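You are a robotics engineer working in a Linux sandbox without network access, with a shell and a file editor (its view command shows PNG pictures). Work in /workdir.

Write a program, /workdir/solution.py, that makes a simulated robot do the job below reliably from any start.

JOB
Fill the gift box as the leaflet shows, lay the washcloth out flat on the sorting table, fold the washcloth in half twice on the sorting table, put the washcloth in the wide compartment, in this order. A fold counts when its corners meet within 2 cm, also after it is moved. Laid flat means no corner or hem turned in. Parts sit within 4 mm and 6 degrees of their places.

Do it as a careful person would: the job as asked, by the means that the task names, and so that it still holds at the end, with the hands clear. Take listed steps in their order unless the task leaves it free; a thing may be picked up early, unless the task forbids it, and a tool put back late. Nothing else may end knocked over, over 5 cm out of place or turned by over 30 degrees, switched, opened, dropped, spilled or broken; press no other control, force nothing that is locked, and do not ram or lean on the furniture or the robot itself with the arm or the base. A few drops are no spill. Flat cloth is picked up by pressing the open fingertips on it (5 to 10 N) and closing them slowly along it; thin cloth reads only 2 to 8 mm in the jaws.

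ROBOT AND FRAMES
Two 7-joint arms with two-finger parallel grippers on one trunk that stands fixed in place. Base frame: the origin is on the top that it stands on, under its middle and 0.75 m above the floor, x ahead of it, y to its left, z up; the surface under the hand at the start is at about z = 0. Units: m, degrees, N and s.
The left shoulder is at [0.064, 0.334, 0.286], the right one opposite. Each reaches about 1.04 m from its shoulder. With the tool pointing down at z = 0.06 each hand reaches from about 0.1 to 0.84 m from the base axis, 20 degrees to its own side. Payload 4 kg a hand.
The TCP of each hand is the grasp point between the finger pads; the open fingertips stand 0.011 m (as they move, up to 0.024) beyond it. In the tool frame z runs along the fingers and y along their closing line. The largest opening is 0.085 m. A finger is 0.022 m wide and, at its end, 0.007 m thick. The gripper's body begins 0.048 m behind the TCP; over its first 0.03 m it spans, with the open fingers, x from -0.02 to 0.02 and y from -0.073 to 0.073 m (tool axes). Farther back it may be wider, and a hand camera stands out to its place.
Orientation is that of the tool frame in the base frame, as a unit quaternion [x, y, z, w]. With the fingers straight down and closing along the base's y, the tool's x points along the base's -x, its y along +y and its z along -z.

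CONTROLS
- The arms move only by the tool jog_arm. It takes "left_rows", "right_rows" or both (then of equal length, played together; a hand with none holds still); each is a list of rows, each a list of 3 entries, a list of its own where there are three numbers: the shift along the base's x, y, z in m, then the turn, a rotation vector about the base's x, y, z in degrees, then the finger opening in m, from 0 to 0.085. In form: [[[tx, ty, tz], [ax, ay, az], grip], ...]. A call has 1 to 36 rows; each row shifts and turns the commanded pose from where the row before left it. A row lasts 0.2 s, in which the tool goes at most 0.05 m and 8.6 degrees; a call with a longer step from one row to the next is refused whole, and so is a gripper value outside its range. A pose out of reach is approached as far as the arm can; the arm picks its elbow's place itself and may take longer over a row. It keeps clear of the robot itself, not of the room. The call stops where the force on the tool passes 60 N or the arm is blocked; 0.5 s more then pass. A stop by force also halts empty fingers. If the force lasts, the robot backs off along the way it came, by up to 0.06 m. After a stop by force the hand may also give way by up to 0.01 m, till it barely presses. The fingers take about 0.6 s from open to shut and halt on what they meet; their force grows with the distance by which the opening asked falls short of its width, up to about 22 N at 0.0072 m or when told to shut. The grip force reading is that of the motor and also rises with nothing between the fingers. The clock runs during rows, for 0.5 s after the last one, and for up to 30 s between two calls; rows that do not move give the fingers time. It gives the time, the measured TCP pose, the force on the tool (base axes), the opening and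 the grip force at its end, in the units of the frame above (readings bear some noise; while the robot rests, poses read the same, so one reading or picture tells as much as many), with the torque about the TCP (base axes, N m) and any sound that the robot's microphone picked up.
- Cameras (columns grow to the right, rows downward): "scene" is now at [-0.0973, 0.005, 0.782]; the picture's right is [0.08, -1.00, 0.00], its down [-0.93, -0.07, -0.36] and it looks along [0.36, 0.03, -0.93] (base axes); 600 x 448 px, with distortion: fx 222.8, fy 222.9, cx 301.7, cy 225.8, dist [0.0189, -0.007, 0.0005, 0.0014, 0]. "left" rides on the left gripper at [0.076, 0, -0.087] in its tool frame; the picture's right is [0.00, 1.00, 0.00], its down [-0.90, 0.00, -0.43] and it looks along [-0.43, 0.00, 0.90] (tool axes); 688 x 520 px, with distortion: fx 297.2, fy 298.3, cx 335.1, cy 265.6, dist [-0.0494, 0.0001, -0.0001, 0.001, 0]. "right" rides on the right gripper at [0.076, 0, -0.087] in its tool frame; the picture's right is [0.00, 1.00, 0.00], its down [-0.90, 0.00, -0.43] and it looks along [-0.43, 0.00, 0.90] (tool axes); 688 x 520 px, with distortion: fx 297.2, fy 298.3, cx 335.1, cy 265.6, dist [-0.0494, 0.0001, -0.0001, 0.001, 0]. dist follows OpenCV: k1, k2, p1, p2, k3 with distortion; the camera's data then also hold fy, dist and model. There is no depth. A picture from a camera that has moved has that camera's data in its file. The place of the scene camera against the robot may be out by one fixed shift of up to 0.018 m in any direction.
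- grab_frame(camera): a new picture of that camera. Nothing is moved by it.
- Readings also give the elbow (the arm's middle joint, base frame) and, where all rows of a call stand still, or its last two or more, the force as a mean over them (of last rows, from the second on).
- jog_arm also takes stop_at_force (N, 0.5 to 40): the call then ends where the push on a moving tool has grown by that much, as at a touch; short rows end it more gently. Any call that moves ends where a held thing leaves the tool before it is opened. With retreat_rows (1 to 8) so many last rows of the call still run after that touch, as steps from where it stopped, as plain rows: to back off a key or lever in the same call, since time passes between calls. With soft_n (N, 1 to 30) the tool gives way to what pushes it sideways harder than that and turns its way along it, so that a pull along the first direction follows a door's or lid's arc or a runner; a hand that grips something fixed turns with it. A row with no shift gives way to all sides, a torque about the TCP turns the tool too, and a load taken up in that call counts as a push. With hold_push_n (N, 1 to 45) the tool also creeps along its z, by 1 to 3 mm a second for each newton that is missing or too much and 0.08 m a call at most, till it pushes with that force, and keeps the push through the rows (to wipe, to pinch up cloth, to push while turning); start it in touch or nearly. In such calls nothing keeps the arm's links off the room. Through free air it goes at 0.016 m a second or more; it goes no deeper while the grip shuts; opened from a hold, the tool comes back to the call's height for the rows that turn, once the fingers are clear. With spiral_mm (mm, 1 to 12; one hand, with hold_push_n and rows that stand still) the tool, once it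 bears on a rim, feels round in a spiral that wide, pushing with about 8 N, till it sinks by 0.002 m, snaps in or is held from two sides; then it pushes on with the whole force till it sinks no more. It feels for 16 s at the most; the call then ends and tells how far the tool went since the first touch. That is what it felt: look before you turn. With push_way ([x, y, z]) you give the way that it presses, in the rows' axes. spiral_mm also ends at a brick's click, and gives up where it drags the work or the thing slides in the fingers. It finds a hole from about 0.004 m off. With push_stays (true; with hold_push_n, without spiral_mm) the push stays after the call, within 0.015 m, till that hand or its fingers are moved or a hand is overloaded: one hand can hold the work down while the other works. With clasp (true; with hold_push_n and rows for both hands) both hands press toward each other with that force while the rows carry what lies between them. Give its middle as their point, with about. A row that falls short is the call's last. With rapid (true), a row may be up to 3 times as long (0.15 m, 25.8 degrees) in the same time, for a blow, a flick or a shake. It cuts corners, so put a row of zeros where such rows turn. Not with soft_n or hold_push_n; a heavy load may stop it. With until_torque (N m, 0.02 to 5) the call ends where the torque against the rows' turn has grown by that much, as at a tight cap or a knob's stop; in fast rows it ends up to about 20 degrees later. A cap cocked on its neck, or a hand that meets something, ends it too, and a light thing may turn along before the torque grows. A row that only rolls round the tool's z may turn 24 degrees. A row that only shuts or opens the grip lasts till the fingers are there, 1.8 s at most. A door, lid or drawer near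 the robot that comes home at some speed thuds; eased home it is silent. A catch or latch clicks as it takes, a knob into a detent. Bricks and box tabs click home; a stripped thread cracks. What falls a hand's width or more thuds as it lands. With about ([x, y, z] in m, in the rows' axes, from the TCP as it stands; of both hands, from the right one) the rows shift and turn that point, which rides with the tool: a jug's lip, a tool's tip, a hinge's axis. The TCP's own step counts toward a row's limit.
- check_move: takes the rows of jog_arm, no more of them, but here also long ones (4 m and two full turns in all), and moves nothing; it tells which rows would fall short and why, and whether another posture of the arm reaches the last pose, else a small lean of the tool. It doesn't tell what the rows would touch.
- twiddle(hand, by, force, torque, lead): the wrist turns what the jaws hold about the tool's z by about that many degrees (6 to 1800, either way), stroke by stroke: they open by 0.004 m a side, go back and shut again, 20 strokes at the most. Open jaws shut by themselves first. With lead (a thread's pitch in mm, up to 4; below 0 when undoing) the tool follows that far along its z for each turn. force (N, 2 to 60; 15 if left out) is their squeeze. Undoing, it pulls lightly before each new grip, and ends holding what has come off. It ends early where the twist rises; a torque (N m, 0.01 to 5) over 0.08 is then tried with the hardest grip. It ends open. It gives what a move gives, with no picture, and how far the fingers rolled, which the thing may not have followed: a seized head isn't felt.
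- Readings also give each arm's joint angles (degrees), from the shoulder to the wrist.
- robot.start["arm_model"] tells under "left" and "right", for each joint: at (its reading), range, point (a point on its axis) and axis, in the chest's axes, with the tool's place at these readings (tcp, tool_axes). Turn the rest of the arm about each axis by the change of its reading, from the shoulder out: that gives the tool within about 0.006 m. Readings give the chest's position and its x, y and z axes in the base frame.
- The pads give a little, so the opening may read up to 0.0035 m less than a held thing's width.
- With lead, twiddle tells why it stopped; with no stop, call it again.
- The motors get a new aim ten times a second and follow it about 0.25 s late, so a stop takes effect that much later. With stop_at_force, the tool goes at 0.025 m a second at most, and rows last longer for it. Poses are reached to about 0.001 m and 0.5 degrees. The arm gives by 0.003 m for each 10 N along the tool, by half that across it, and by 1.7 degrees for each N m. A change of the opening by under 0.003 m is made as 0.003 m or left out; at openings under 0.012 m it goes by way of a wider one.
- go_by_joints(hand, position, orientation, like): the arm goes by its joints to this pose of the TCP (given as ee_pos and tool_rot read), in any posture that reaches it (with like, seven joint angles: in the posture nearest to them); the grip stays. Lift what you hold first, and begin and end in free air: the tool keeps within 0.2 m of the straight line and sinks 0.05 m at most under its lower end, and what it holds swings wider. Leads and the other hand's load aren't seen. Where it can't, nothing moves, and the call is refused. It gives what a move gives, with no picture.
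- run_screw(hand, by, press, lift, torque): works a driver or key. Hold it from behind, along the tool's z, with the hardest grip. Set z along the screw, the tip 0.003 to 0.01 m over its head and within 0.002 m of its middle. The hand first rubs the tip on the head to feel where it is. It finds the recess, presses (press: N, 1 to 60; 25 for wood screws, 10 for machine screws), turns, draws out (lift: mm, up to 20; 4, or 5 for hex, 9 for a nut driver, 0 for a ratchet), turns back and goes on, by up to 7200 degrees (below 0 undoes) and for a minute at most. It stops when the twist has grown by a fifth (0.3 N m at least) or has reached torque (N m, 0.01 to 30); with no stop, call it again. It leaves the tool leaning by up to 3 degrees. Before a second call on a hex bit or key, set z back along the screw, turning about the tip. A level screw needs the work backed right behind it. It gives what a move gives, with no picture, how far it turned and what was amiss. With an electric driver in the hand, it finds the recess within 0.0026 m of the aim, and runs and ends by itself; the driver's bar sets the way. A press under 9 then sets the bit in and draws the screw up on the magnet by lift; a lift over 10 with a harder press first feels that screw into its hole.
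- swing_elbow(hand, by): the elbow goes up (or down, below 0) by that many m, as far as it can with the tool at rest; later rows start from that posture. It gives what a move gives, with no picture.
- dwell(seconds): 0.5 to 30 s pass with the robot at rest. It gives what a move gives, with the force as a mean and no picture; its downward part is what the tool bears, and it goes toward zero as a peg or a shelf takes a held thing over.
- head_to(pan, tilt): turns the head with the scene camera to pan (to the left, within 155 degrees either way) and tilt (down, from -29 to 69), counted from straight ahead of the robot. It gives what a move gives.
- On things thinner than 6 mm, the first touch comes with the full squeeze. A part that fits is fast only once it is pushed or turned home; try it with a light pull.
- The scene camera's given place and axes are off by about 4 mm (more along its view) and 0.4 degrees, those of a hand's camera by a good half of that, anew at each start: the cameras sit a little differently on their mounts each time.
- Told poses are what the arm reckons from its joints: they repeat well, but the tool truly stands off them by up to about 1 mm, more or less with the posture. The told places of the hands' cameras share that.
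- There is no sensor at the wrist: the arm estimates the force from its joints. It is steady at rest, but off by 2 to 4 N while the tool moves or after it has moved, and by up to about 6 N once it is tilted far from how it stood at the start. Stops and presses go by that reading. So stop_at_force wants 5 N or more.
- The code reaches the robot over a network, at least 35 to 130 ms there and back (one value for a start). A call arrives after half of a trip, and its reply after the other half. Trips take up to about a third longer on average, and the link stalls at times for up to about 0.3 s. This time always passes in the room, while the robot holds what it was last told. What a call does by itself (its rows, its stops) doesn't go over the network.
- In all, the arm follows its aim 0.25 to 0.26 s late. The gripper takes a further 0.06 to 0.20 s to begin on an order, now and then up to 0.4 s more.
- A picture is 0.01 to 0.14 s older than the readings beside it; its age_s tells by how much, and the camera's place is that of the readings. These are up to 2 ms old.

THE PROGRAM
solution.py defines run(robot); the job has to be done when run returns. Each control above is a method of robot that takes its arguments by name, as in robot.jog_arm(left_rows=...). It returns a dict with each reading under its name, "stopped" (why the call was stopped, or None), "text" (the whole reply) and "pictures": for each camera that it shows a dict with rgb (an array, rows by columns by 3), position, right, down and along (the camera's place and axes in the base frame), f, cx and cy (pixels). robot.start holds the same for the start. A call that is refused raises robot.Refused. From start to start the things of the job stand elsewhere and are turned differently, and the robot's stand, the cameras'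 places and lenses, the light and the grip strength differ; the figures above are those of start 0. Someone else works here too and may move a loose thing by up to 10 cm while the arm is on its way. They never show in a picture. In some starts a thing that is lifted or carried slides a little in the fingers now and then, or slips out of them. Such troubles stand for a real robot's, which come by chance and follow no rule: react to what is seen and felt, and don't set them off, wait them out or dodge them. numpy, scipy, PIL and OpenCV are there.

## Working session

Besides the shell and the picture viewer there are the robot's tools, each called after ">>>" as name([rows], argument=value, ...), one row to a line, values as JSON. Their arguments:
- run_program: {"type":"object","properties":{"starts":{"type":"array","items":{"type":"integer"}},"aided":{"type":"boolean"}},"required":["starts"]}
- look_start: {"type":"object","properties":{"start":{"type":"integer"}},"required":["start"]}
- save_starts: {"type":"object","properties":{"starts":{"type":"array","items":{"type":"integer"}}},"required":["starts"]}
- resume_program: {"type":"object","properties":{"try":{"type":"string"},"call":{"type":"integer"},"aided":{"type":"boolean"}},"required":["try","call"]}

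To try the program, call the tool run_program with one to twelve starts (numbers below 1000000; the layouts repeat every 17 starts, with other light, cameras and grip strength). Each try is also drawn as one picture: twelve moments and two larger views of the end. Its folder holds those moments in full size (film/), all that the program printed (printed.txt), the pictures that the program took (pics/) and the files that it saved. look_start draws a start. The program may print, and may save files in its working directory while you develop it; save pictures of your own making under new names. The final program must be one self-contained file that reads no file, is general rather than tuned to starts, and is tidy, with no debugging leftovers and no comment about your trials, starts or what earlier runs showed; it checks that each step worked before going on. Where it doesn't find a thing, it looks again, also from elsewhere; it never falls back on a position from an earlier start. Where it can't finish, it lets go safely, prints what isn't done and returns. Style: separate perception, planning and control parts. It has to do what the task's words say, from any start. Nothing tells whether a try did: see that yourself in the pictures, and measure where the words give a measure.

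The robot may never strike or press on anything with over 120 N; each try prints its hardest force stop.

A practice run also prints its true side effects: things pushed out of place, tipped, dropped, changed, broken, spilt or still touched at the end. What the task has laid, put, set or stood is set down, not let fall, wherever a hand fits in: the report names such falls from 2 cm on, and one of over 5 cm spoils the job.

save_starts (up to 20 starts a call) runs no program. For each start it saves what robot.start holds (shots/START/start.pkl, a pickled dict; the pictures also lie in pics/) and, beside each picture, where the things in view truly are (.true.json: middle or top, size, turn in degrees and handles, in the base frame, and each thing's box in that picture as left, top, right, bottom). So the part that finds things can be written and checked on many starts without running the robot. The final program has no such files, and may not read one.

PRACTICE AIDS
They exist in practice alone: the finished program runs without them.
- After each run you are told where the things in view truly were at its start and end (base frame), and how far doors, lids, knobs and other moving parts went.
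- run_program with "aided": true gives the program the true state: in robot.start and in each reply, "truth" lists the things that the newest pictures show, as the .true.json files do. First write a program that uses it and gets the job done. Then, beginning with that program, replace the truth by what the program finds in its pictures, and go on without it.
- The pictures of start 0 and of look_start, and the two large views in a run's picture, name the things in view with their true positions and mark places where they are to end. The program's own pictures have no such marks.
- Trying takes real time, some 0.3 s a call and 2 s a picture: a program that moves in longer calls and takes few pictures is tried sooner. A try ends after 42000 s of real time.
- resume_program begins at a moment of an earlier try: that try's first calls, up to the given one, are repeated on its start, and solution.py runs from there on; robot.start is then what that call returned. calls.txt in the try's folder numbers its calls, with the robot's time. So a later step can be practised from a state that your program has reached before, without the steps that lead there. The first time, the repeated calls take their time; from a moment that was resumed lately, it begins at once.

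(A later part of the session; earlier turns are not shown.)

View /workdir/tmp/m.jpg

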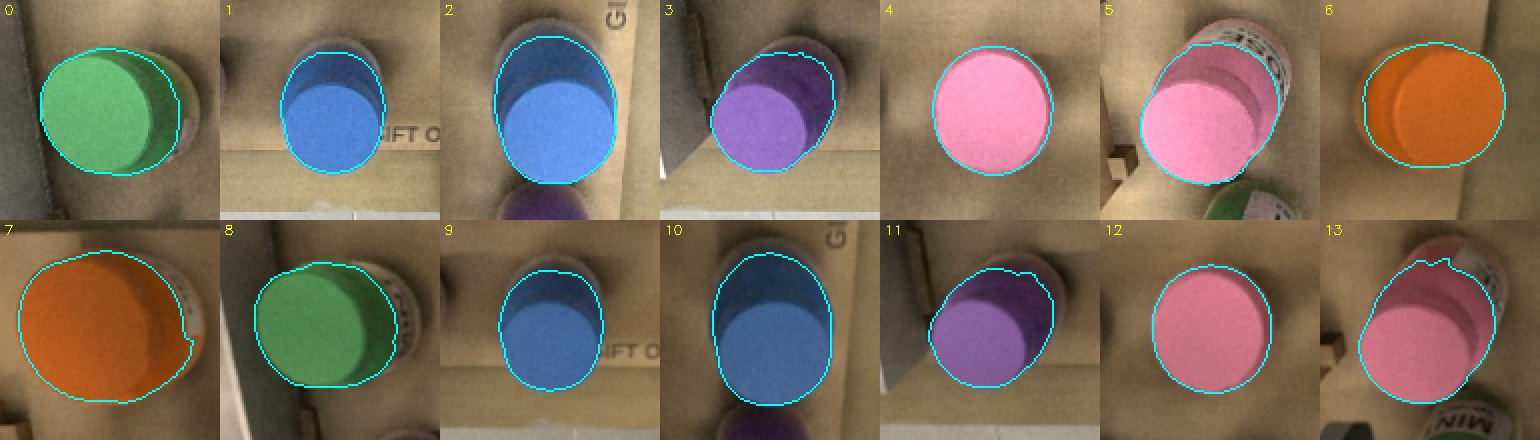

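```bash
cd /workdir && ls src dev tmp | head -100 && wc -l src/*.py && cat src/a_head.py src/b_geometry.py src/c_control.py
```

```text
dev:
base0.py
build.py
crop.py
data.py
layouts.py
mk.sh
mock.py
mont.py
run_flat.py
sub.py

src:
a_head.py
b_geometry.py
c_control.py
d_view.py
e_shapes.py
f_parts.py
h_cloth_seen.py
j_room.py
k_cloth_plan.py
p_cloth_job.py
y_debug.py

tmp:
a.png
b.png
c.png
e1.py
e2.py
e3.py
e4.py
e5.py
e6.py
e7.py
e8.py
e9.py
ed.py
lib.py
m.jpg
m.png
mock
place.py
pre.py
t.py
t1.py
t2.py
t3.py
t4.py
t5.py
t6.py
   44 src/a_head.py
  119 src/b_geometry.py
  125 src/c_control.py
  113 src/d_view.py
  144 src/e_shapes.py
  146 src/f_parts.py
  146 src/h_cloth_seen.py
  130 src/j_room.py
  236 src/k_cloth_plan.py
  318 src/p_cloth_job.py
   56 src/y_debug.py
 1577 total
"""Fill the gift box as its leaflet shows, then flatten, fold and pack the washcloth.

Parts: geometry, control (Arms), perception (views, box, parts, leaflet, cloth), planning
(Room and the plan_* functions) and the job itself. Units are metres, degrees and newtons.
"""
import copy
import itertools
import math
from contextlib import suppress
from dataclasses import dataclass, replace
from functools import cached_property

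import cv2
import numpy as np
from scipy import ndimage
from scipy.optimize import least_squares, linear_sum_assignment
from scipy.spatial.transform import Rotation

HANDS = ("left", "right")
OTHER = {"left": "right", "right": "left"}

# The robot's own build.
SHOULDER = {"left": np.array([0.06, 0.33, 0.286]), "right": np.array([0.06, -0.33, 0.286])}
UPPER_ARM, FOREARM, WRIST_TO_TCP = 0.4208, 0.3143, 0.3095
POST_RADIUS = 0.046
WIDE_OPEN = 0.085
CAMERA_OFFSET, CAMERA_HEIGHT = 0.076, 0.087

# The things of the job.
BOX_HALF = np.array([0.089, 0.1425])
BOX_FLOOR, BOX_RIM, BOX_WALL = 0.010, 0.056, 0.003
DIVIDER, WIDE_MIDDLE, NARROW_MIDDLE = -0.034, 0.0535, -0.0875
BOARD_TOP = 0.006
LONG_STRIP, SHORT_STRIP, STRIP_HEIGHT, STRIP_THICKNESS = 0.170, 0.102, 0.04, 0.003
HOLDER_FLOOR, SLOT_OFFSET = 0.008, 0.029
JAR_RADIUS, JAR_HEIGHT, LID_RADIUS = 0.0225, 0.067, 0.02
LEAFLET_HALF_WIDTH, LEAFLET_DEPTH, LEAFLET_RIDGE, LEAFLET_HEIGHT = 0.21, 0.193, 0.157, 0.265
CLOTH_SIDE = 0.264


class Failed(Exception):
    """A step did not work out; the text says which."""


# ======================================================================================
# Geometry
# ======================================================================================

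UP = np.array([0.0, 0.0, 1.0])


def unit(angle):
    """Level unit vector at a bearing."""
    return np.array([math.cos(math.radians(angle)), math.sin(math.radians(angle)), 0.0])


def bearing(vector):
    return math.degrees(math.atan2(vector[1], vector[0]))


def wrap(angle, period=360.0):
    return (angle + period / 2) % period - period / 2


def at_height(point, z):
    return np.array([point[0], point[1], z])


def span(a, b):
    """Level distance between two points."""
    return math.hypot(a[0] - b[0], a[1] - b[1])


@dataclass
class Frame:
    """A level frame: u along its yaw, v to the left of that, z up."""
    origin: np.ndarray
    yaw: float

    @property
    def axes(self):
        return np.array([unit(self.yaw), unit(self.yaw + 90), UP])

    def at(self, u, v, z=0.0):
        return self.to_base(np.array([u, v, z]))

    def to_base(self, points):
        return self.origin + np.asarray(points) @ self.axes

    def to_local(self, points):
        return (np.asarray(points) - self.origin) @ self.axes.T


def finger_length(opening):
    """How far the fingertips stand beyond the TCP."""
    return 0.024 - 0.013 * (opening / WIDE_OPEN) ** 2


@dataclass
class Pose:
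    """A hand that points down, turned by `yaw` and then leant, with its opening.

    The camera sits on the side opposite to `yaw` and the fingers close square to it.
    `lean` is a level vector: the way the fingers point, as long as their angle.
    """
    p: np.ndarray
    yaw: float
    lean: np.ndarray = (0.0, 0.0, 0.0)
    grip: float = 0.0

    @property
    def rot(self):
        tilt = Rotation.from_rotvec(np.cross(self.lean, UP), degrees=True)
        turn = Rotation.from_euler("z", self.yaw, degrees=True)
        return (tilt * turn).as_matrix() @ np.diag([-1.0, 1.0, -1.0])

    @property
    def tip(self):
        return self.p + self.rot[:, 2] * finger_length(self.grip)

    @classmethod
    def from_tip(cls, tip, yaw, lean=(0.0, 0.0, 0.0), grip=0.0):
        pose = cls(np.asarray(tip, float), yaw, np.asarray(lean, float), grip)
        return pose.shifted(-pose.rot[:, 2] * finger_length(grip))

    @classmethod
    def from_rotation(cls, p, rot, near_yaw, grip):
        way = rot[:, 2]
        lean = unit(bearing(way)) * math.degrees(math.acos(np.clip(-way[2], -1, 1)))
        upright = Rotation.from_rotvec(np.cross(UP, lean), degrees=True).apply(rot[:, 0])
        return cls(np.array(p, float), near_yaw + wrap(bearing(-upright) - near_yaw), lean, grip)

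    def shifted(self, by):
        return replace(self, p=self.p + by)

    def raised(self, by):
        return self.shifted(UP * by)

    def opened(self, grip):
        return replace(self, grip=grip)

    def blend(self, other, share):
        def mix(a, b):
            return (1 - share) * np.asarray(a) + share * np.asarray(b)
        return Pose(mix(self.p, other.p), float(mix(self.yaw, other.yaw)),
                    mix(self.lean, other.lean), other.grip)


def turn_between(a, b):
    return Rotation.from_matrix(b.rot @ a.rot.T).as_rotvec(degrees=True)


def wrist_bearing(hand, pose):
    """Bearing of the wrist from the shoulder; the yaw has one turn of travel from there."""
    return bearing(pose.p - WRIST_TO_TCP * pose.rot[:, 2] - SHOULDER[hand])


def wound(hand, pose):
    """The same pose with its yaw counted within the travel of the last joint."""
    start = wrist_bearing(hand, pose)
    return replace(pose, yaw=start + (pose.yaw - start) % 360)


# ======================================================================================
# Control
# ======================================================================================

class Stopped(Failed):
    """A move ended before its goal."""


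class Arms:
    """Moves the hands through poses and keeps the latest readings."""

    ROWS_PER_CALL = 36
    TURN_PER_ROW = 8.0
    ARRIVED = 0.02

    def __init__(self, robot):
        self.robot = robot
        self.reading = robot.start
        self.mount = {camera: np.zeros(6) for camera in (*HANDS, "scene")}
        self.cast = {camera: np.ones(3) for camera in (*HANDS, "scene")}
        self.grip = {hand: min(self.opening(hand), WIDE_OPEN) for hand in HANDS}
        self.yaw = dict.fromkeys(HANDS, 0.0)
        self.yaw = {hand: wound(hand, self.pose(hand)).yaw for hand in HANDS}

    def pose(self, hand):
        rot = Rotation.from_quat(self.reading[hand + "_tool_rot"]).as_matrix()
        return Pose.from_rotation(self.reading[hand + "_ee_pos"], rot, self.yaw[hand],
                                  self.grip[hand])

    def opening(self, hand):
        return self.reading[hand + "_opening"]

    def force(self, hand):
        return np.array(self.reading[hand + "_ft_force"])

    def tips_apart(self):
        return np.linalg.norm(self.pose("left").tip - self.pose("right").tip)

    def look(self, camera):
        reply = self.robot.grab_frame(camera=camera)
        log_picture(self, camera, reply) #DBG
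        return View(reply["pictures"][camera], self.cast[camera]).remounted(self.mount[camera])

    def wait(self, seconds):
        self.reading = self.robot.dwell(seconds=seconds)

    def _steps(self, paths, step):
        """Cut the hands' paths, played leg by leg together, into poses one row apart."""
        steps = {hand: [self.pose(hand)] for hand in paths}
        for leg in zip(*paths.values()):
            starts = [poses[-1] for poses in steps.values()]
            count = max(math.ceil(max(
                np.linalg.norm(b.p - a.p) / step, 1e-6,
                math.hypot(abs(b.yaw - a.yaw) + 0.1 * np.linalg.norm(np.subtract(b.lean, a.lean)),
                           np.linalg.norm(np.subtract(b.lean, a.lean))) / self.TURN_PER_ROW))
                for a, b in zip(starts, leg))
            for poses, a, b in zip(steps.values(), starts, leg):
                poses += [a.blend(b, (k + 1) / count) for k in range(count)]
        return steps

    @staticmethod
    def _rows(poses):
        return [[(b.p - a.p).tolist(), turn_between(a, b).tolist(), float(b.grip)]
                for a, b in zip(poses, poses[1:])]

    def _play(self, steps, **options):
        """One call. Returns why it ended early, or None."""
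        rows = {hand + "_rows": self._rows(poses) for hand, poses in steps.items()}
        self.reading = self.robot.jog_arm(**rows, **options)
        trouble = self.reading["stopped"]
        for hand, poses in steps.items():
            now = self.pose(hand)
            nearest = min(poses[::-1], key=lambda q: np.linalg.norm(q.p - now.p)
                          + 0.002 * abs(wrap(q.yaw - now.yaw)))
            self.yaw[hand] = nearest.yaw
            self.grip[hand] = nearest.grip if trouble else poses[-1].grip
            slack = 0.3 if "out of reach" in self.reading["text"] else 1.0
            if not trouble and (np.linalg.norm(poses[-1].p - now.p) > self.ARRIVED * slack
                                or np.linalg.norm(turn_between(now, poses[-1])) > 12 * slack):
                trouble = f"the {hand} arm fell short"
        log_jog(self, steps, trouble) #DBG
        return trouble

    def move(self, paths, step=0.045, **options):
        """Follow `paths` ({hand: [poses]}) at `step` metres a row; raises Stopped."""
        steps = self._steps(paths, step)
        for first in range(0, len(next(iter(steps.values()))) - 1, self.ROWS_PER_CALL):
            trouble = self._play({hand: poses[first:first + self.ROWS_PER_CALL + 1]
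                                  for hand, poses in steps.items()}, **options)
            if trouble:
                raise Stopped(trouble)

    def go(self, hand, *poses, step=0.045, **options):
        self.move({hand: list(poses)}, step, **options)

    def probe(self, goals, force=5.0):
        """Creep toward `goals` ({hand: pose}); True if a hand met resistance on the way."""
        paths = {hand: [goal] for hand, goal in goals.items()}
        return bool(self._play(self._steps(paths, 0.02), stop_at_force=force))

    def press(self, hand, poses, force):
        """Play `poses`, one to a row, while the hand bears on what is under it."""
        now = self.pose(hand)
        poses = [pose.shifted(now.p - poses[0].p) for pose in poses]
        rows = [[(b.tip - a.tip).tolist(), [0.0, 0.0, 0.0], float(b.grip)]
                for a, b in zip(poses[:1] * 2 + poses, poses[:1] + poses)]
        self.reading = self.robot.jog_arm(**{hand + "_rows": rows}, hold_push_n=force)
        self.grip[hand] = poses[-1].grip

    def set_grip(self, hand, opening):
        self.go(hand, self.pose(hand).opened(opening))

    def can_follow(self, paths):
        """Ask the robot whether the paths are in reach and clear of its own body."""
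        steps = self._steps(paths, 0.045)
        count = len(next(iter(steps.values()))) - 1
        picks = np.unique(np.linspace(0, count, min(count, 24) + 1).round().astype(int))
        rows = {hand + "_rows": self._rows([poses[k] for k in picks])
                for hand, poses in steps.items()}
        text = self.robot.check_move(**rows)["text"] #DBG
        if "every row is in reach" not in text: print("   check:", text[:260]) #DBG
        return "every row is in reach" in text #DBG
        return "every row is in reach" in self.robot.check_move(**rows)["text"]
```

```bash
cd /workdir && cat src/d_view.py src/e_shapes.py src/f_parts.py
```

```text
# ======================================================================================
# Perception: cameras and colours
# ======================================================================================

class View:
    """A picture with its camera."""

    def __init__(self, picture, cast=np.ones(3)):
        self.rgb, self.cast = np.asarray(picture["rgb"]), cast
        self.position = np.array(picture["position"], float)
        axes = np.array([picture[key] for key in ("right", "down", "along")], float)
        self.axes = Rotation.from_matrix(axes).as_matrix()
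        self.matrix = np.array([[picture["f"], 0, picture["cx"]],
                                [0, picture.get("fy", picture["f"]), picture["cy"]], [0, 0, 1]])
        self.dist = np.array(picture.get("dist", np.zeros(5)), float)

    def remounted(self, error):
        """This view with its camera shifted (m) and turned (rad) in its own axes."""
        view = copy.copy(self)
        view.position = self.position + error[:3] @ self.axes
        view.axes = Rotation.from_rotvec(error[3:]).as_matrix().T @ self.axes
        return view

    def project(self, points):
        local = (np.asarray(points) - self.position) @ self.axes.T
        depth = np.maximum(local[..., 2], 1e-4)
        x, y = local[..., 0] / depth, local[..., 1] / depth
        k1, k2, p1, p2 = self.dist[:4]
        r2 = np.minimum(x * x + y * y, 4.0)
        k = 1 + k1 * r2 + k2 * r2 * r2
        x, y = (x * k + 2 * p1 * x * y + p2 * (r2 + 2 * x * x),
                y * k + p1 * (r2 + 2 * y * y) + 2 * p2 * x * y)
        pixels = np.stack([x, y], -1) * np.diag(self.matrix)[:2] + self.matrix[:2, 2]
        return np.clip(pixels, -1e4, 1e4)

    def rays(self, pixels):
        flat = cv2.undistortPoints(np.array(pixels, float).reshape(-1, 1, 2), self.matrix, self.dist)
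        return np.column_stack([flat.reshape(-1, 2), np.ones(len(flat))]) @ self.axes

    def on_level(self, pixels, z):
        """Where the pixels' rays meet the level at height z."""
        rays = self.rays(pixels)
        return self.position + rays * (z - self.position[2]) / rays[:, 2:]

    @cached_property
    def log_rgb(self):
        return np.log(cv2.GaussianBlur(self.rgb.astype(np.float32), (0, 0), 0.7) + 4)

    @cached_property
    def magenta(self):
        """Red and blue against green: little changed by shadow or by warm or cold light."""
        return self.log_rgb @ np.float32([1, -2, 1])

    @cached_property
    def past_fingers(self):
        """The part of a hand camera's picture that open fingers leave free."""
        rows, columns = np.indices(self.rgb.shape[:2])
        x = (columns - self.matrix[0, 2]) / self.matrix[0, 0]
        y = (rows - self.matrix[1, 2]) / self.matrix[1, 1]
        return (y < 0.11) | ((abs(x) < 0.3) & (y < 0.58))

    @cached_property
    def white(self):
        """The darkest channel, as a share of what is bright in the picture."""
        darkest = cv2.GaussianBlur(self.rgb.astype(np.float32), (0, 0), 0.6).min(2)
        return darkest / np.percentile(darkest, 95)

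    @cached_property
    def hsv(self):
        """Hue (degrees), saturation and value, freed of the camera's colour cast."""
        neutral = cv2.GaussianBlur(self.rgb.astype(np.float32), (0, 0), 0.7) / (255 * self.cast)
        return cv2.cvtColor(neutral.astype(np.float32), cv2.COLOR_RGB2HSV)

    @cached_property
    def brown(self):
        """Red against green, which tells card from wood; dulled where a jar's colour shows."""
        red = cv2.GaussianBlur(self.log_rgb @ np.float32([1, -1, 0]), (0, 0), 0.7)
        red -= math.log(self.cast[0] / self.cast[1])
        gaudy = (self.hsv[..., 1] > 0.68) | (abs(wrap(self.hsv[..., 0] - 40)) > 35) | (red > 0.45)
        return np.where(gaudy, 0.12, np.maximum(red, 0.08))

    @staticmethod
    def at_pixels(image, pixels):
        """Values of `image` at pixels; 0 outside."""
        flat = np.reshape(pixels, (-1, pixels.shape[-2], 2)).astype(np.float32)
        values = cv2.remap(np.asarray(image, np.float32), flat, None, cv2.INTER_LINEAR)
        return values.reshape(pixels.shape[:-1] + image.shape[2:])

    def sample(self, image, points):
        """Values of `image`, which is as large as the picture, at points in the room."""
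        return self.at_pixels(image, self.project(points))


class Grid:
    """A raster on a level of the room, for pictures seen from straight above."""

    def __init__(self, frame, u_range, v_range, cell):
        self.frame, self.cell = frame, cell
        self.u, self.v = np.arange(*u_range, cell), np.arange(*v_range, cell)

    def points(self, z):
        u, v = np.meshgrid(self.u, self.v)
        return self.frame.to_base(np.stack([u, v, np.full_like(u, z)], -1))

    def to_base(self, cells, z=0.0):
        """Points in the room for (column, row) pairs."""
        local = np.asarray(cells, float) * self.cell + [self.u[0], self.v[0]]
        return self.frame.to_base(np.concatenate([local, np.full_like(local[..., :1], z)], -1))

    def to_cells(self, points):
        return (self.frame.to_local(points)[..., :2] - [self.u[0], self.v[0]]) / self.cell


# ======================================================================================
# Perception: things of known shape
# ======================================================================================

def search(view, image, marks, centre, reach, yaws, cell=0.003):
    """Frame near `centre` at which `image` best agrees with `marks`, rows of u, v, z, weight."""
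    rim = math.ceil(np.linalg.norm(marks[:, :2], axis=1).max() / cell) + 1
    count = 2 * round(reach / cell) + 1
    bounds = np.array([-(count // 2 + rim), count // 2 + rim + 0.5]) * cell
    grid = Grid(Frame(at_height(centre, 0), 0), bounds, bounds, cell)
    levels = {z: view.sample(image, grid.points(z)) for z in set(marks[:, 2])}
    best = (-np.inf, None)
    for yaw in yaws:
        offsets = (marks[:, :2] @ Frame(None, yaw).axes[:2, :2] / cell).round().astype(int) + rim
        score = sum(weight * levels[z][row:row + count, column:column + count]
                    for (column, row), (z, weight) in zip(offsets, marks[:, 2:].astype(float)))
        if score.max() > best[0]:
            row, column = np.unravel_index(score.argmax(), score.shape)
            best = score.max(), Frame(grid.to_base([column + rim, row + rim]), float(yaw))
    return best[1]


class Edges:
    """Straight borders of a thing in its own frame, cut into short pieces."""

    def __init__(self, borders, piece=0.016):
        """`borders` holds start, end and the side on which the picture's values are higher."""
        points, inward = [], []
        for start, end, side in borders:
            count = max(1, round(math.dist(start, end) / piece))
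            points += list(np.linspace(start, end, count * 9).reshape(count, 9, 3))
            inward += [side] * count
        self.points, self.inward = np.array(points), np.array(inward, float)

    def marks(self, gap):
        """Marks for `search`: on the thing and beside it, `gap` from each piece."""
        return np.concatenate([
            np.column_stack([(self.points[:, 4] + sign * gap * self.inward).round(3),
                             np.full(len(self.points), sign)]) for sign in (1, -1)])

    def sight(self, view, image, frame, reach, contrast):
        """Which pieces show within `reach` metres of their places, their pixels and normals."""
        points = frame.to_base(self.points)
        pixels = view.project(points)
        along = pixels[:, -1] - pixels[:, 0]
        normal = along[:, ::-1] * [1, -1] / (np.linalg.norm(along, axis=1)[:, None] + 1e-9)
        inward = view.project(points[:, 4] + 0.001 * self.inward @ frame.axes) - pixels[:, 4]
        normal *= np.sign((normal * inward).sum(1))[:, None]
        most = max(2.0, reach * view.matrix[0, 0] / math.dist(points.mean((0, 1)), view.position))
        steps = np.arange(-most - 1.5, most + 1.6, 0.25)
        across = pixels[:, :, None] + steps[:, None] * normal[:, None, None]
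        profiles = view.at_pixels(image, across).mean(1)
        rise = profiles[:, 8:] - profiles[:, :-8]
        peak = rise[:, 2:-2].argmax(1) + 2
        left, top, right = (rise[np.arange(len(rise)), peak + k] for k in (-2, 0, 2))
        shift = steps[peak + 4] + 0.25 * (right - left) / np.maximum(2 * top - left - right, 1e-9)
        in_view = view.at_pixels(view.past_fingers, across).min((1, 2)) > 0.99
        seen = in_view & (top > contrast) & (top >= np.maximum(left, right))
        return seen, in_view, pixels[:, 4] + shift[:, None] * normal, normal


@dataclass
class Fit:
    """A fitted frame, the error of the camera's mount, and how well the borders agree."""
    frame: Frame
    mount: np.ndarray
    agreement: float
    pieces: int


MOUNT_SPREAD = np.array([0.002, 0.002, 0.005, 0.004, 0.004, 0.004])


def fit_edges(sights, frame, reaches, contrast, frame_spread=(0.02, 0.02, 1e-5, 5), mount_free=False):
    """Move `frame` till the borders meet those in the pictures; `sights` are (view, image, edges)."""
    spread = np.r_[frame_spread, MOUNT_SPREAD * (1.0 if mount_free else 1e-3)]
    state = np.zeros(10)

    def unpack(state):
        values = state * spread
        return Frame(frame.origin + values[:3], frame.yaw + values[3]), values[4:]

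    def misses(state, found):
        placed, mount = unpack(state)
        return np.concatenate([
            ((view.remounted(mount).project(placed.to_base(edges.points[seen, 4]))
              - pixels[seen]) * normal[seen]).sum(1)
            for (view, _, edges), (seen, _, pixels, normal) in zip(sights, found)])

    for reach in reaches:
        placed, mount = unpack(state)
        found = [edges.sight(view.remounted(mount), image, placed, reach, contrast)
                 for view, image, edges in sights]
        slack = 0.5 + 100 * reach
        state = least_squares(lambda state: np.r_[misses(state, found) / slack, 0.5 * state], state,
                              loss="cauchy", diff_step=1e-4).x
    agreeing = int((abs(misses(state, found)) < 1.2).sum())
    DBG["misses"] = misses(state, found); DBG["found"] = found #DBG
    return Fit(*unpack(state), agreeing / max(1, sum(row[1].sum() for row in found)), agreeing)


def box_walls():
    """Middle lines of the walls' tops, short of the corners, with their normals."""
    u, v = BOX_HALF - BOX_WALL / 2
    return ([((x, 0.006 - v, BOX_RIM), (x, v - 0.006, BOX_RIM), unit(0)) for x in (-u, u)]
            + [((0.006 - u, y, BOX_RIM), (u - 0.006, y, BOX_RIM), unit(90)) for y in (-v, DIVIDER, v)])


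RIM = Edges([(start - side * BOX_WALL / 2, end - side * BOX_WALL / 2, side)
             for start, end, normal in box_walls() for side in (normal, -normal)])


def spot_box(view, centre):
    """The box anywhere around `centre`, by the thin white lines of its rim; None if not there."""
    lines = cv2.morphologyEx(view.log_rgb.min(2), cv2.MORPH_TOPHAT, np.ones((7, 7)))
    lines = cv2.GaussianBlur(np.minimum(lines, 0.25) * view.past_fingers, (0, 0), 1.5)
    marks = np.array([(*point, 1) for start, end, _ in box_walls()
                      for point in np.linspace(start, end, round(math.dist(start, end) / 0.015))])
    return fit_box([view], search(view, lines, marks, centre, 0.25, range(-180, 180, 2)), True)


def fit_box(views, frame, mount_free=False):
    fit = fit_edges([(view, view.white, RIM) for view in views], frame,
                    (0.007, 0.003, 0.0015), 0.03, mount_free=mount_free)
    return fit if fit.agreement > 0.5 and fit.pieces > 25 else None


FACE_UP = np.array([0, LEAFLET_RIDGE, LEAFLET_HEIGHT]) / math.hypot(LEAFLET_RIDGE, LEAFLET_HEIGHT)
LEAFLET_BORDER = Edges(
    [((0.006 - LEAFLET_HALF_WIDTH, 0, 0), (LEAFLET_HALF_WIDTH - 0.006, 0, 0), unit(90))]
    + [(side * LEAFLET_HALF_WIDTH * unit(0) + 0.01 * FACE_UP,
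        side * LEAFLET_HALF_WIDTH * unit(0) + 0.15 * FACE_UP, -side * unit(0)) for side in (-1, 1)])


def spot_leaflet(view, centre, reach=0.22):
    """The leaflet that faces the robot, by the foot and the sides of its white front; or None."""
    pale = cv2.GaussianBlur(view.log_rgb.min(2), (0, 0), 1.5)
    pale = np.clip(pale, *np.percentile(pale[view.past_fingers], (30, 97)))
    pale = (pale - pale.mean()) * view.past_fingers
    frame = search(view, pale, LEAFLET_BORDER.marks(0.005), centre, reach, range(-130, -9, 2), 0.004)
    fit = fit_edges([(view, view.white, LEAFLET_BORDER)], frame, (0.01, 0.004), 0.03)
    return fit if fit.agreement > 0.5 and fit.pieces > 20 else None


# ======================================================================================
# Perception: jars, strips and the leaflet's plan
# ======================================================================================

# Hue, its tolerance and the least saturation of each jar, under white light.
COLOURS = {"orange": (25, 12, 0.66), "yellow": (49, 11, 0.55), "green": (137, 30, 0.25),
           "blue": (217, 16, 0.36), "purple": (259, 23, 0.22), "pink": (329, 24, 0.2)}
# Depth under the lid's top and radius of the rings that bound a jar's coloured silhouette.
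JAR_RINGS = np.array([(0.0, 0.0185), (0.024, 0.0225), (0.058, 0.0215)])
COMPASS = np.array([unit(angle)[:2] for angle in range(0, 360, 10)])


def white_of(view, box):
    """The colour in which this camera shows the white floor of the empty box."""
    floor = Grid(box, (-0.05, 0.05), (0.02, 0.1), 0.005).points(BOX_FLOOR)
    colour = np.median(view.sample(view.rgb, floor).reshape(-1, 3), axis=0)
    return colour / colour.mean()


def colour_mask(hsv, colour, floor=0.05):
    hue, tolerance, saturation = COLOURS[colour]
    return ((abs(wrap(hsv[..., 0] - hue)) < tolerance) & (hsv[..., 1] > saturation)
            & (hsv[..., 2] > floor))


def patches(mask, least):
    """Contours of the patches in `mask` that have at least so many pixels."""
    mask = cv2.morphologyEx(mask.astype(np.uint8), cv2.MORPH_OPEN, np.ones((3, 3)))
    contours = cv2.findContours(mask, cv2.RETR_EXTERNAL, cv2.CHAIN_APPROX_NONE)[0]
    return [contour[:, 0] for contour in contours if cv2.contourArea(contour) >= least]


@dataclass
class Jar:
    """The middle of a jar's lid, and the unit vector from its foot to there."""
    top: np.ndarray
    axis: np.ndarray

    @property
    def tilt(self):
        return math.degrees(math.acos(min(1.0, self.axis[2])))

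    def rings(self):
        across = np.linalg.svd(self.axis[None])[2][1:]
        return np.concatenate([self.top - depth * self.axis + radius * COMPASS @ across
                               for depth, radius in JAR_RINGS])


def spot_jars(view, colour):
    """Rough places of the patches that have a jar's colour and size, the likeliest first."""
    found = []
    for pixels in patches(colour_mask(view.hsv, colour), 60):
        if view.rays(pixels)[:, 2].max() < -0.2:
            rim = view.on_level(pixels, 0.052)
            area = cv2.contourArea(rim[:, :2].astype(np.float32))
            if 0.0006 < area < 0.0045:
                found.append((abs(area - 0.002), Jar(at_height(rim.mean(0), 0.073), UP)))
    return [jar for _, jar in sorted(found, key=lambda pair: pair[0])]


def jar_silhouette(view, colour, jar):
    """How far the patch of `colour` at the jar reaches in each direction of the picture, or None."""
    model = view.project(jar.rings())
    middle, size = model.mean(0), np.ptp(model, axis=0).min()
    near = [pixels for pixels in patches(colour_mask(view.hsv, colour), 0.08 * size ** 2)
            if np.linalg.norm(pixels - middle, axis=1).min() < 0.75 * size]
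    if not near:
        return None
    pixels = max(near, key=len)
    reach = pixels @ COMPASS.T
    inside = cv2.erode(view.past_fingers.astype(np.uint8), np.ones((5, 5)), borderValue=0)
    return reach.max(0) + 0.5, inside[pixels[:, 1], pixels[:, 0]][reach.argmax(0)] > 0


def fit_jar(views, colour, guess, spread=(0.03, 0.03, 0.01, 0.3, 0.3, 0.3)):
    """The jar whose silhouettes match those in `views`, or None."""
    seen = [jar_silhouette(view, colour, guess) for view in views]
    if None in seen:
        return None

    def unpack(state):
        values = state * spread
        return Jar(guess.top + values[:3], Rotation.from_rotvec(values[3:]).apply(guess.axis))

    def misses(state):
        rings, rows = unpack(state).rings(), []
        for view, (reach, sure) in zip(views, seen):
            model = view.project(rings) @ COMPASS.T
            at_foot = model.argmax(0) >= 2 * len(COMPASS)
            scale = view.matrix[0, 0] / math.dist(view.position, guess.top)
            rows.append((model.max(0) - reach) * sure / scale / np.where(at_foot, 0.002, 0.0006))
        return np.concatenate(rows)

    state = least_squares(misses, np.zeros(6), bounds=(-3, 3), loss="soft_l1", max_nfev=15).x
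    state = least_squares(lambda state: np.r_[misses(state), state], state, loss="cauchy").x
    sure = np.concatenate([sure for _, sure in seen])
    DBG["jar_miss"] = np.median(abs(misses(state)[sure])) #DBG
    return unpack(state) if sure.mean() > 0.5 and np.median(abs(misses(state)[sure])) < 1.5 else None


def strip_borders(length, seen_from):
    """Silhouette of an upright strip seen from its +v (1) or -v (-1) side; z is 0 at its foot."""
    u, v, top = length / 2, seen_from * STRIP_THICKNESS / 2, STRIP_HEIGHT
    return Edges([((0.004 - u, -v, top), (u - 0.004, -v, top), -UP)]
                 + [((side * u, v, 0.008), (side * u, v, top - 0.002), -side * unit(0))
                    for side in (-1, 1)], piece=0.01)


def spot_strip(view, length, centre, reach, yaws):
    """A strip that stands in a holder, by its brown face against the board; None if not there."""
    u, heights = length / 2, (0.022, 0.032, 0.042)
    marks = np.array([(x, 0, z, 1) for x in np.linspace(0.004 - u, u - 0.004, 12) for z in heights]
                     + [(x, 0, 0.058, -1.5) for x in np.linspace(-u, u, 12)]
                     + [(side * (u + 0.006), 0, z, -3) for side in (-1, 1) for z in heights])
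    frame = search(view, view.brown, marks, centre, reach, yaws, 0.002)
    frame.origin = at_height(frame.origin, HOLDER_FLOOR)
    edges = strip_borders(length, np.sign(frame.to_local(view.position)[1]))
    fit = fit_edges([(view, view.brown, edges)], frame, (0.004, 0.002), 0.015)
    DBG["strip_fit"] = fit #DBG
    return fit.frame if fit.pieces > 0.75 * len(edges.points) else None


def read_plan(view, leaflet):
    """The colours in the leaflet's view from above: the row at the divider, then the outer one."""
    cell = 0.001
    u, up = np.meshgrid(np.arange(-LEAFLET_HALF_WIDTH, LEAFLET_HALF_WIDTH, cell),
                        np.arange(0, 0.15, cell))
    face = leaflet.to_base(u[..., None] * unit(0) + up[..., None] * FACE_UP)
    hsv = view.sample(view.hsv, face) * view.sample(view.past_fingers, face)[..., None]
    hsv[..., 0] = view.at_pixels(view.hsv[..., 0], view.project(face).round())
    hsv[..., 1] *= 1.25
    discs = {}
    for colour in COLOURS:
        circles = [(cv2.minEnclosingCircle(pixels), cv2.contourArea(pixels))
                   for pixels in patches(colour_mask(hsv, colour), 60)]
        discs[colour] = [np.array(centre) for (centre, radius), area in circles
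                         if area > 0.6 * math.pi * radius ** 2]
    for centres in itertools.product(*discs.values()):
        order = sorted(zip(discs, centres), key=lambda pair: -pair[1][1])
        rows = [sorted(row, key=lambda pair: pair[1][0]) for row in (order[:3], order[3:])]
        places = np.array([[centre for _, centre in row] for row in rows])
        if max(np.ptp(places[..., 0], axis=0).max(), np.ptp(places[..., 1], axis=1).max()) < 5:
            return [[colour for colour, _ in row] for row in rows]
    return None
```

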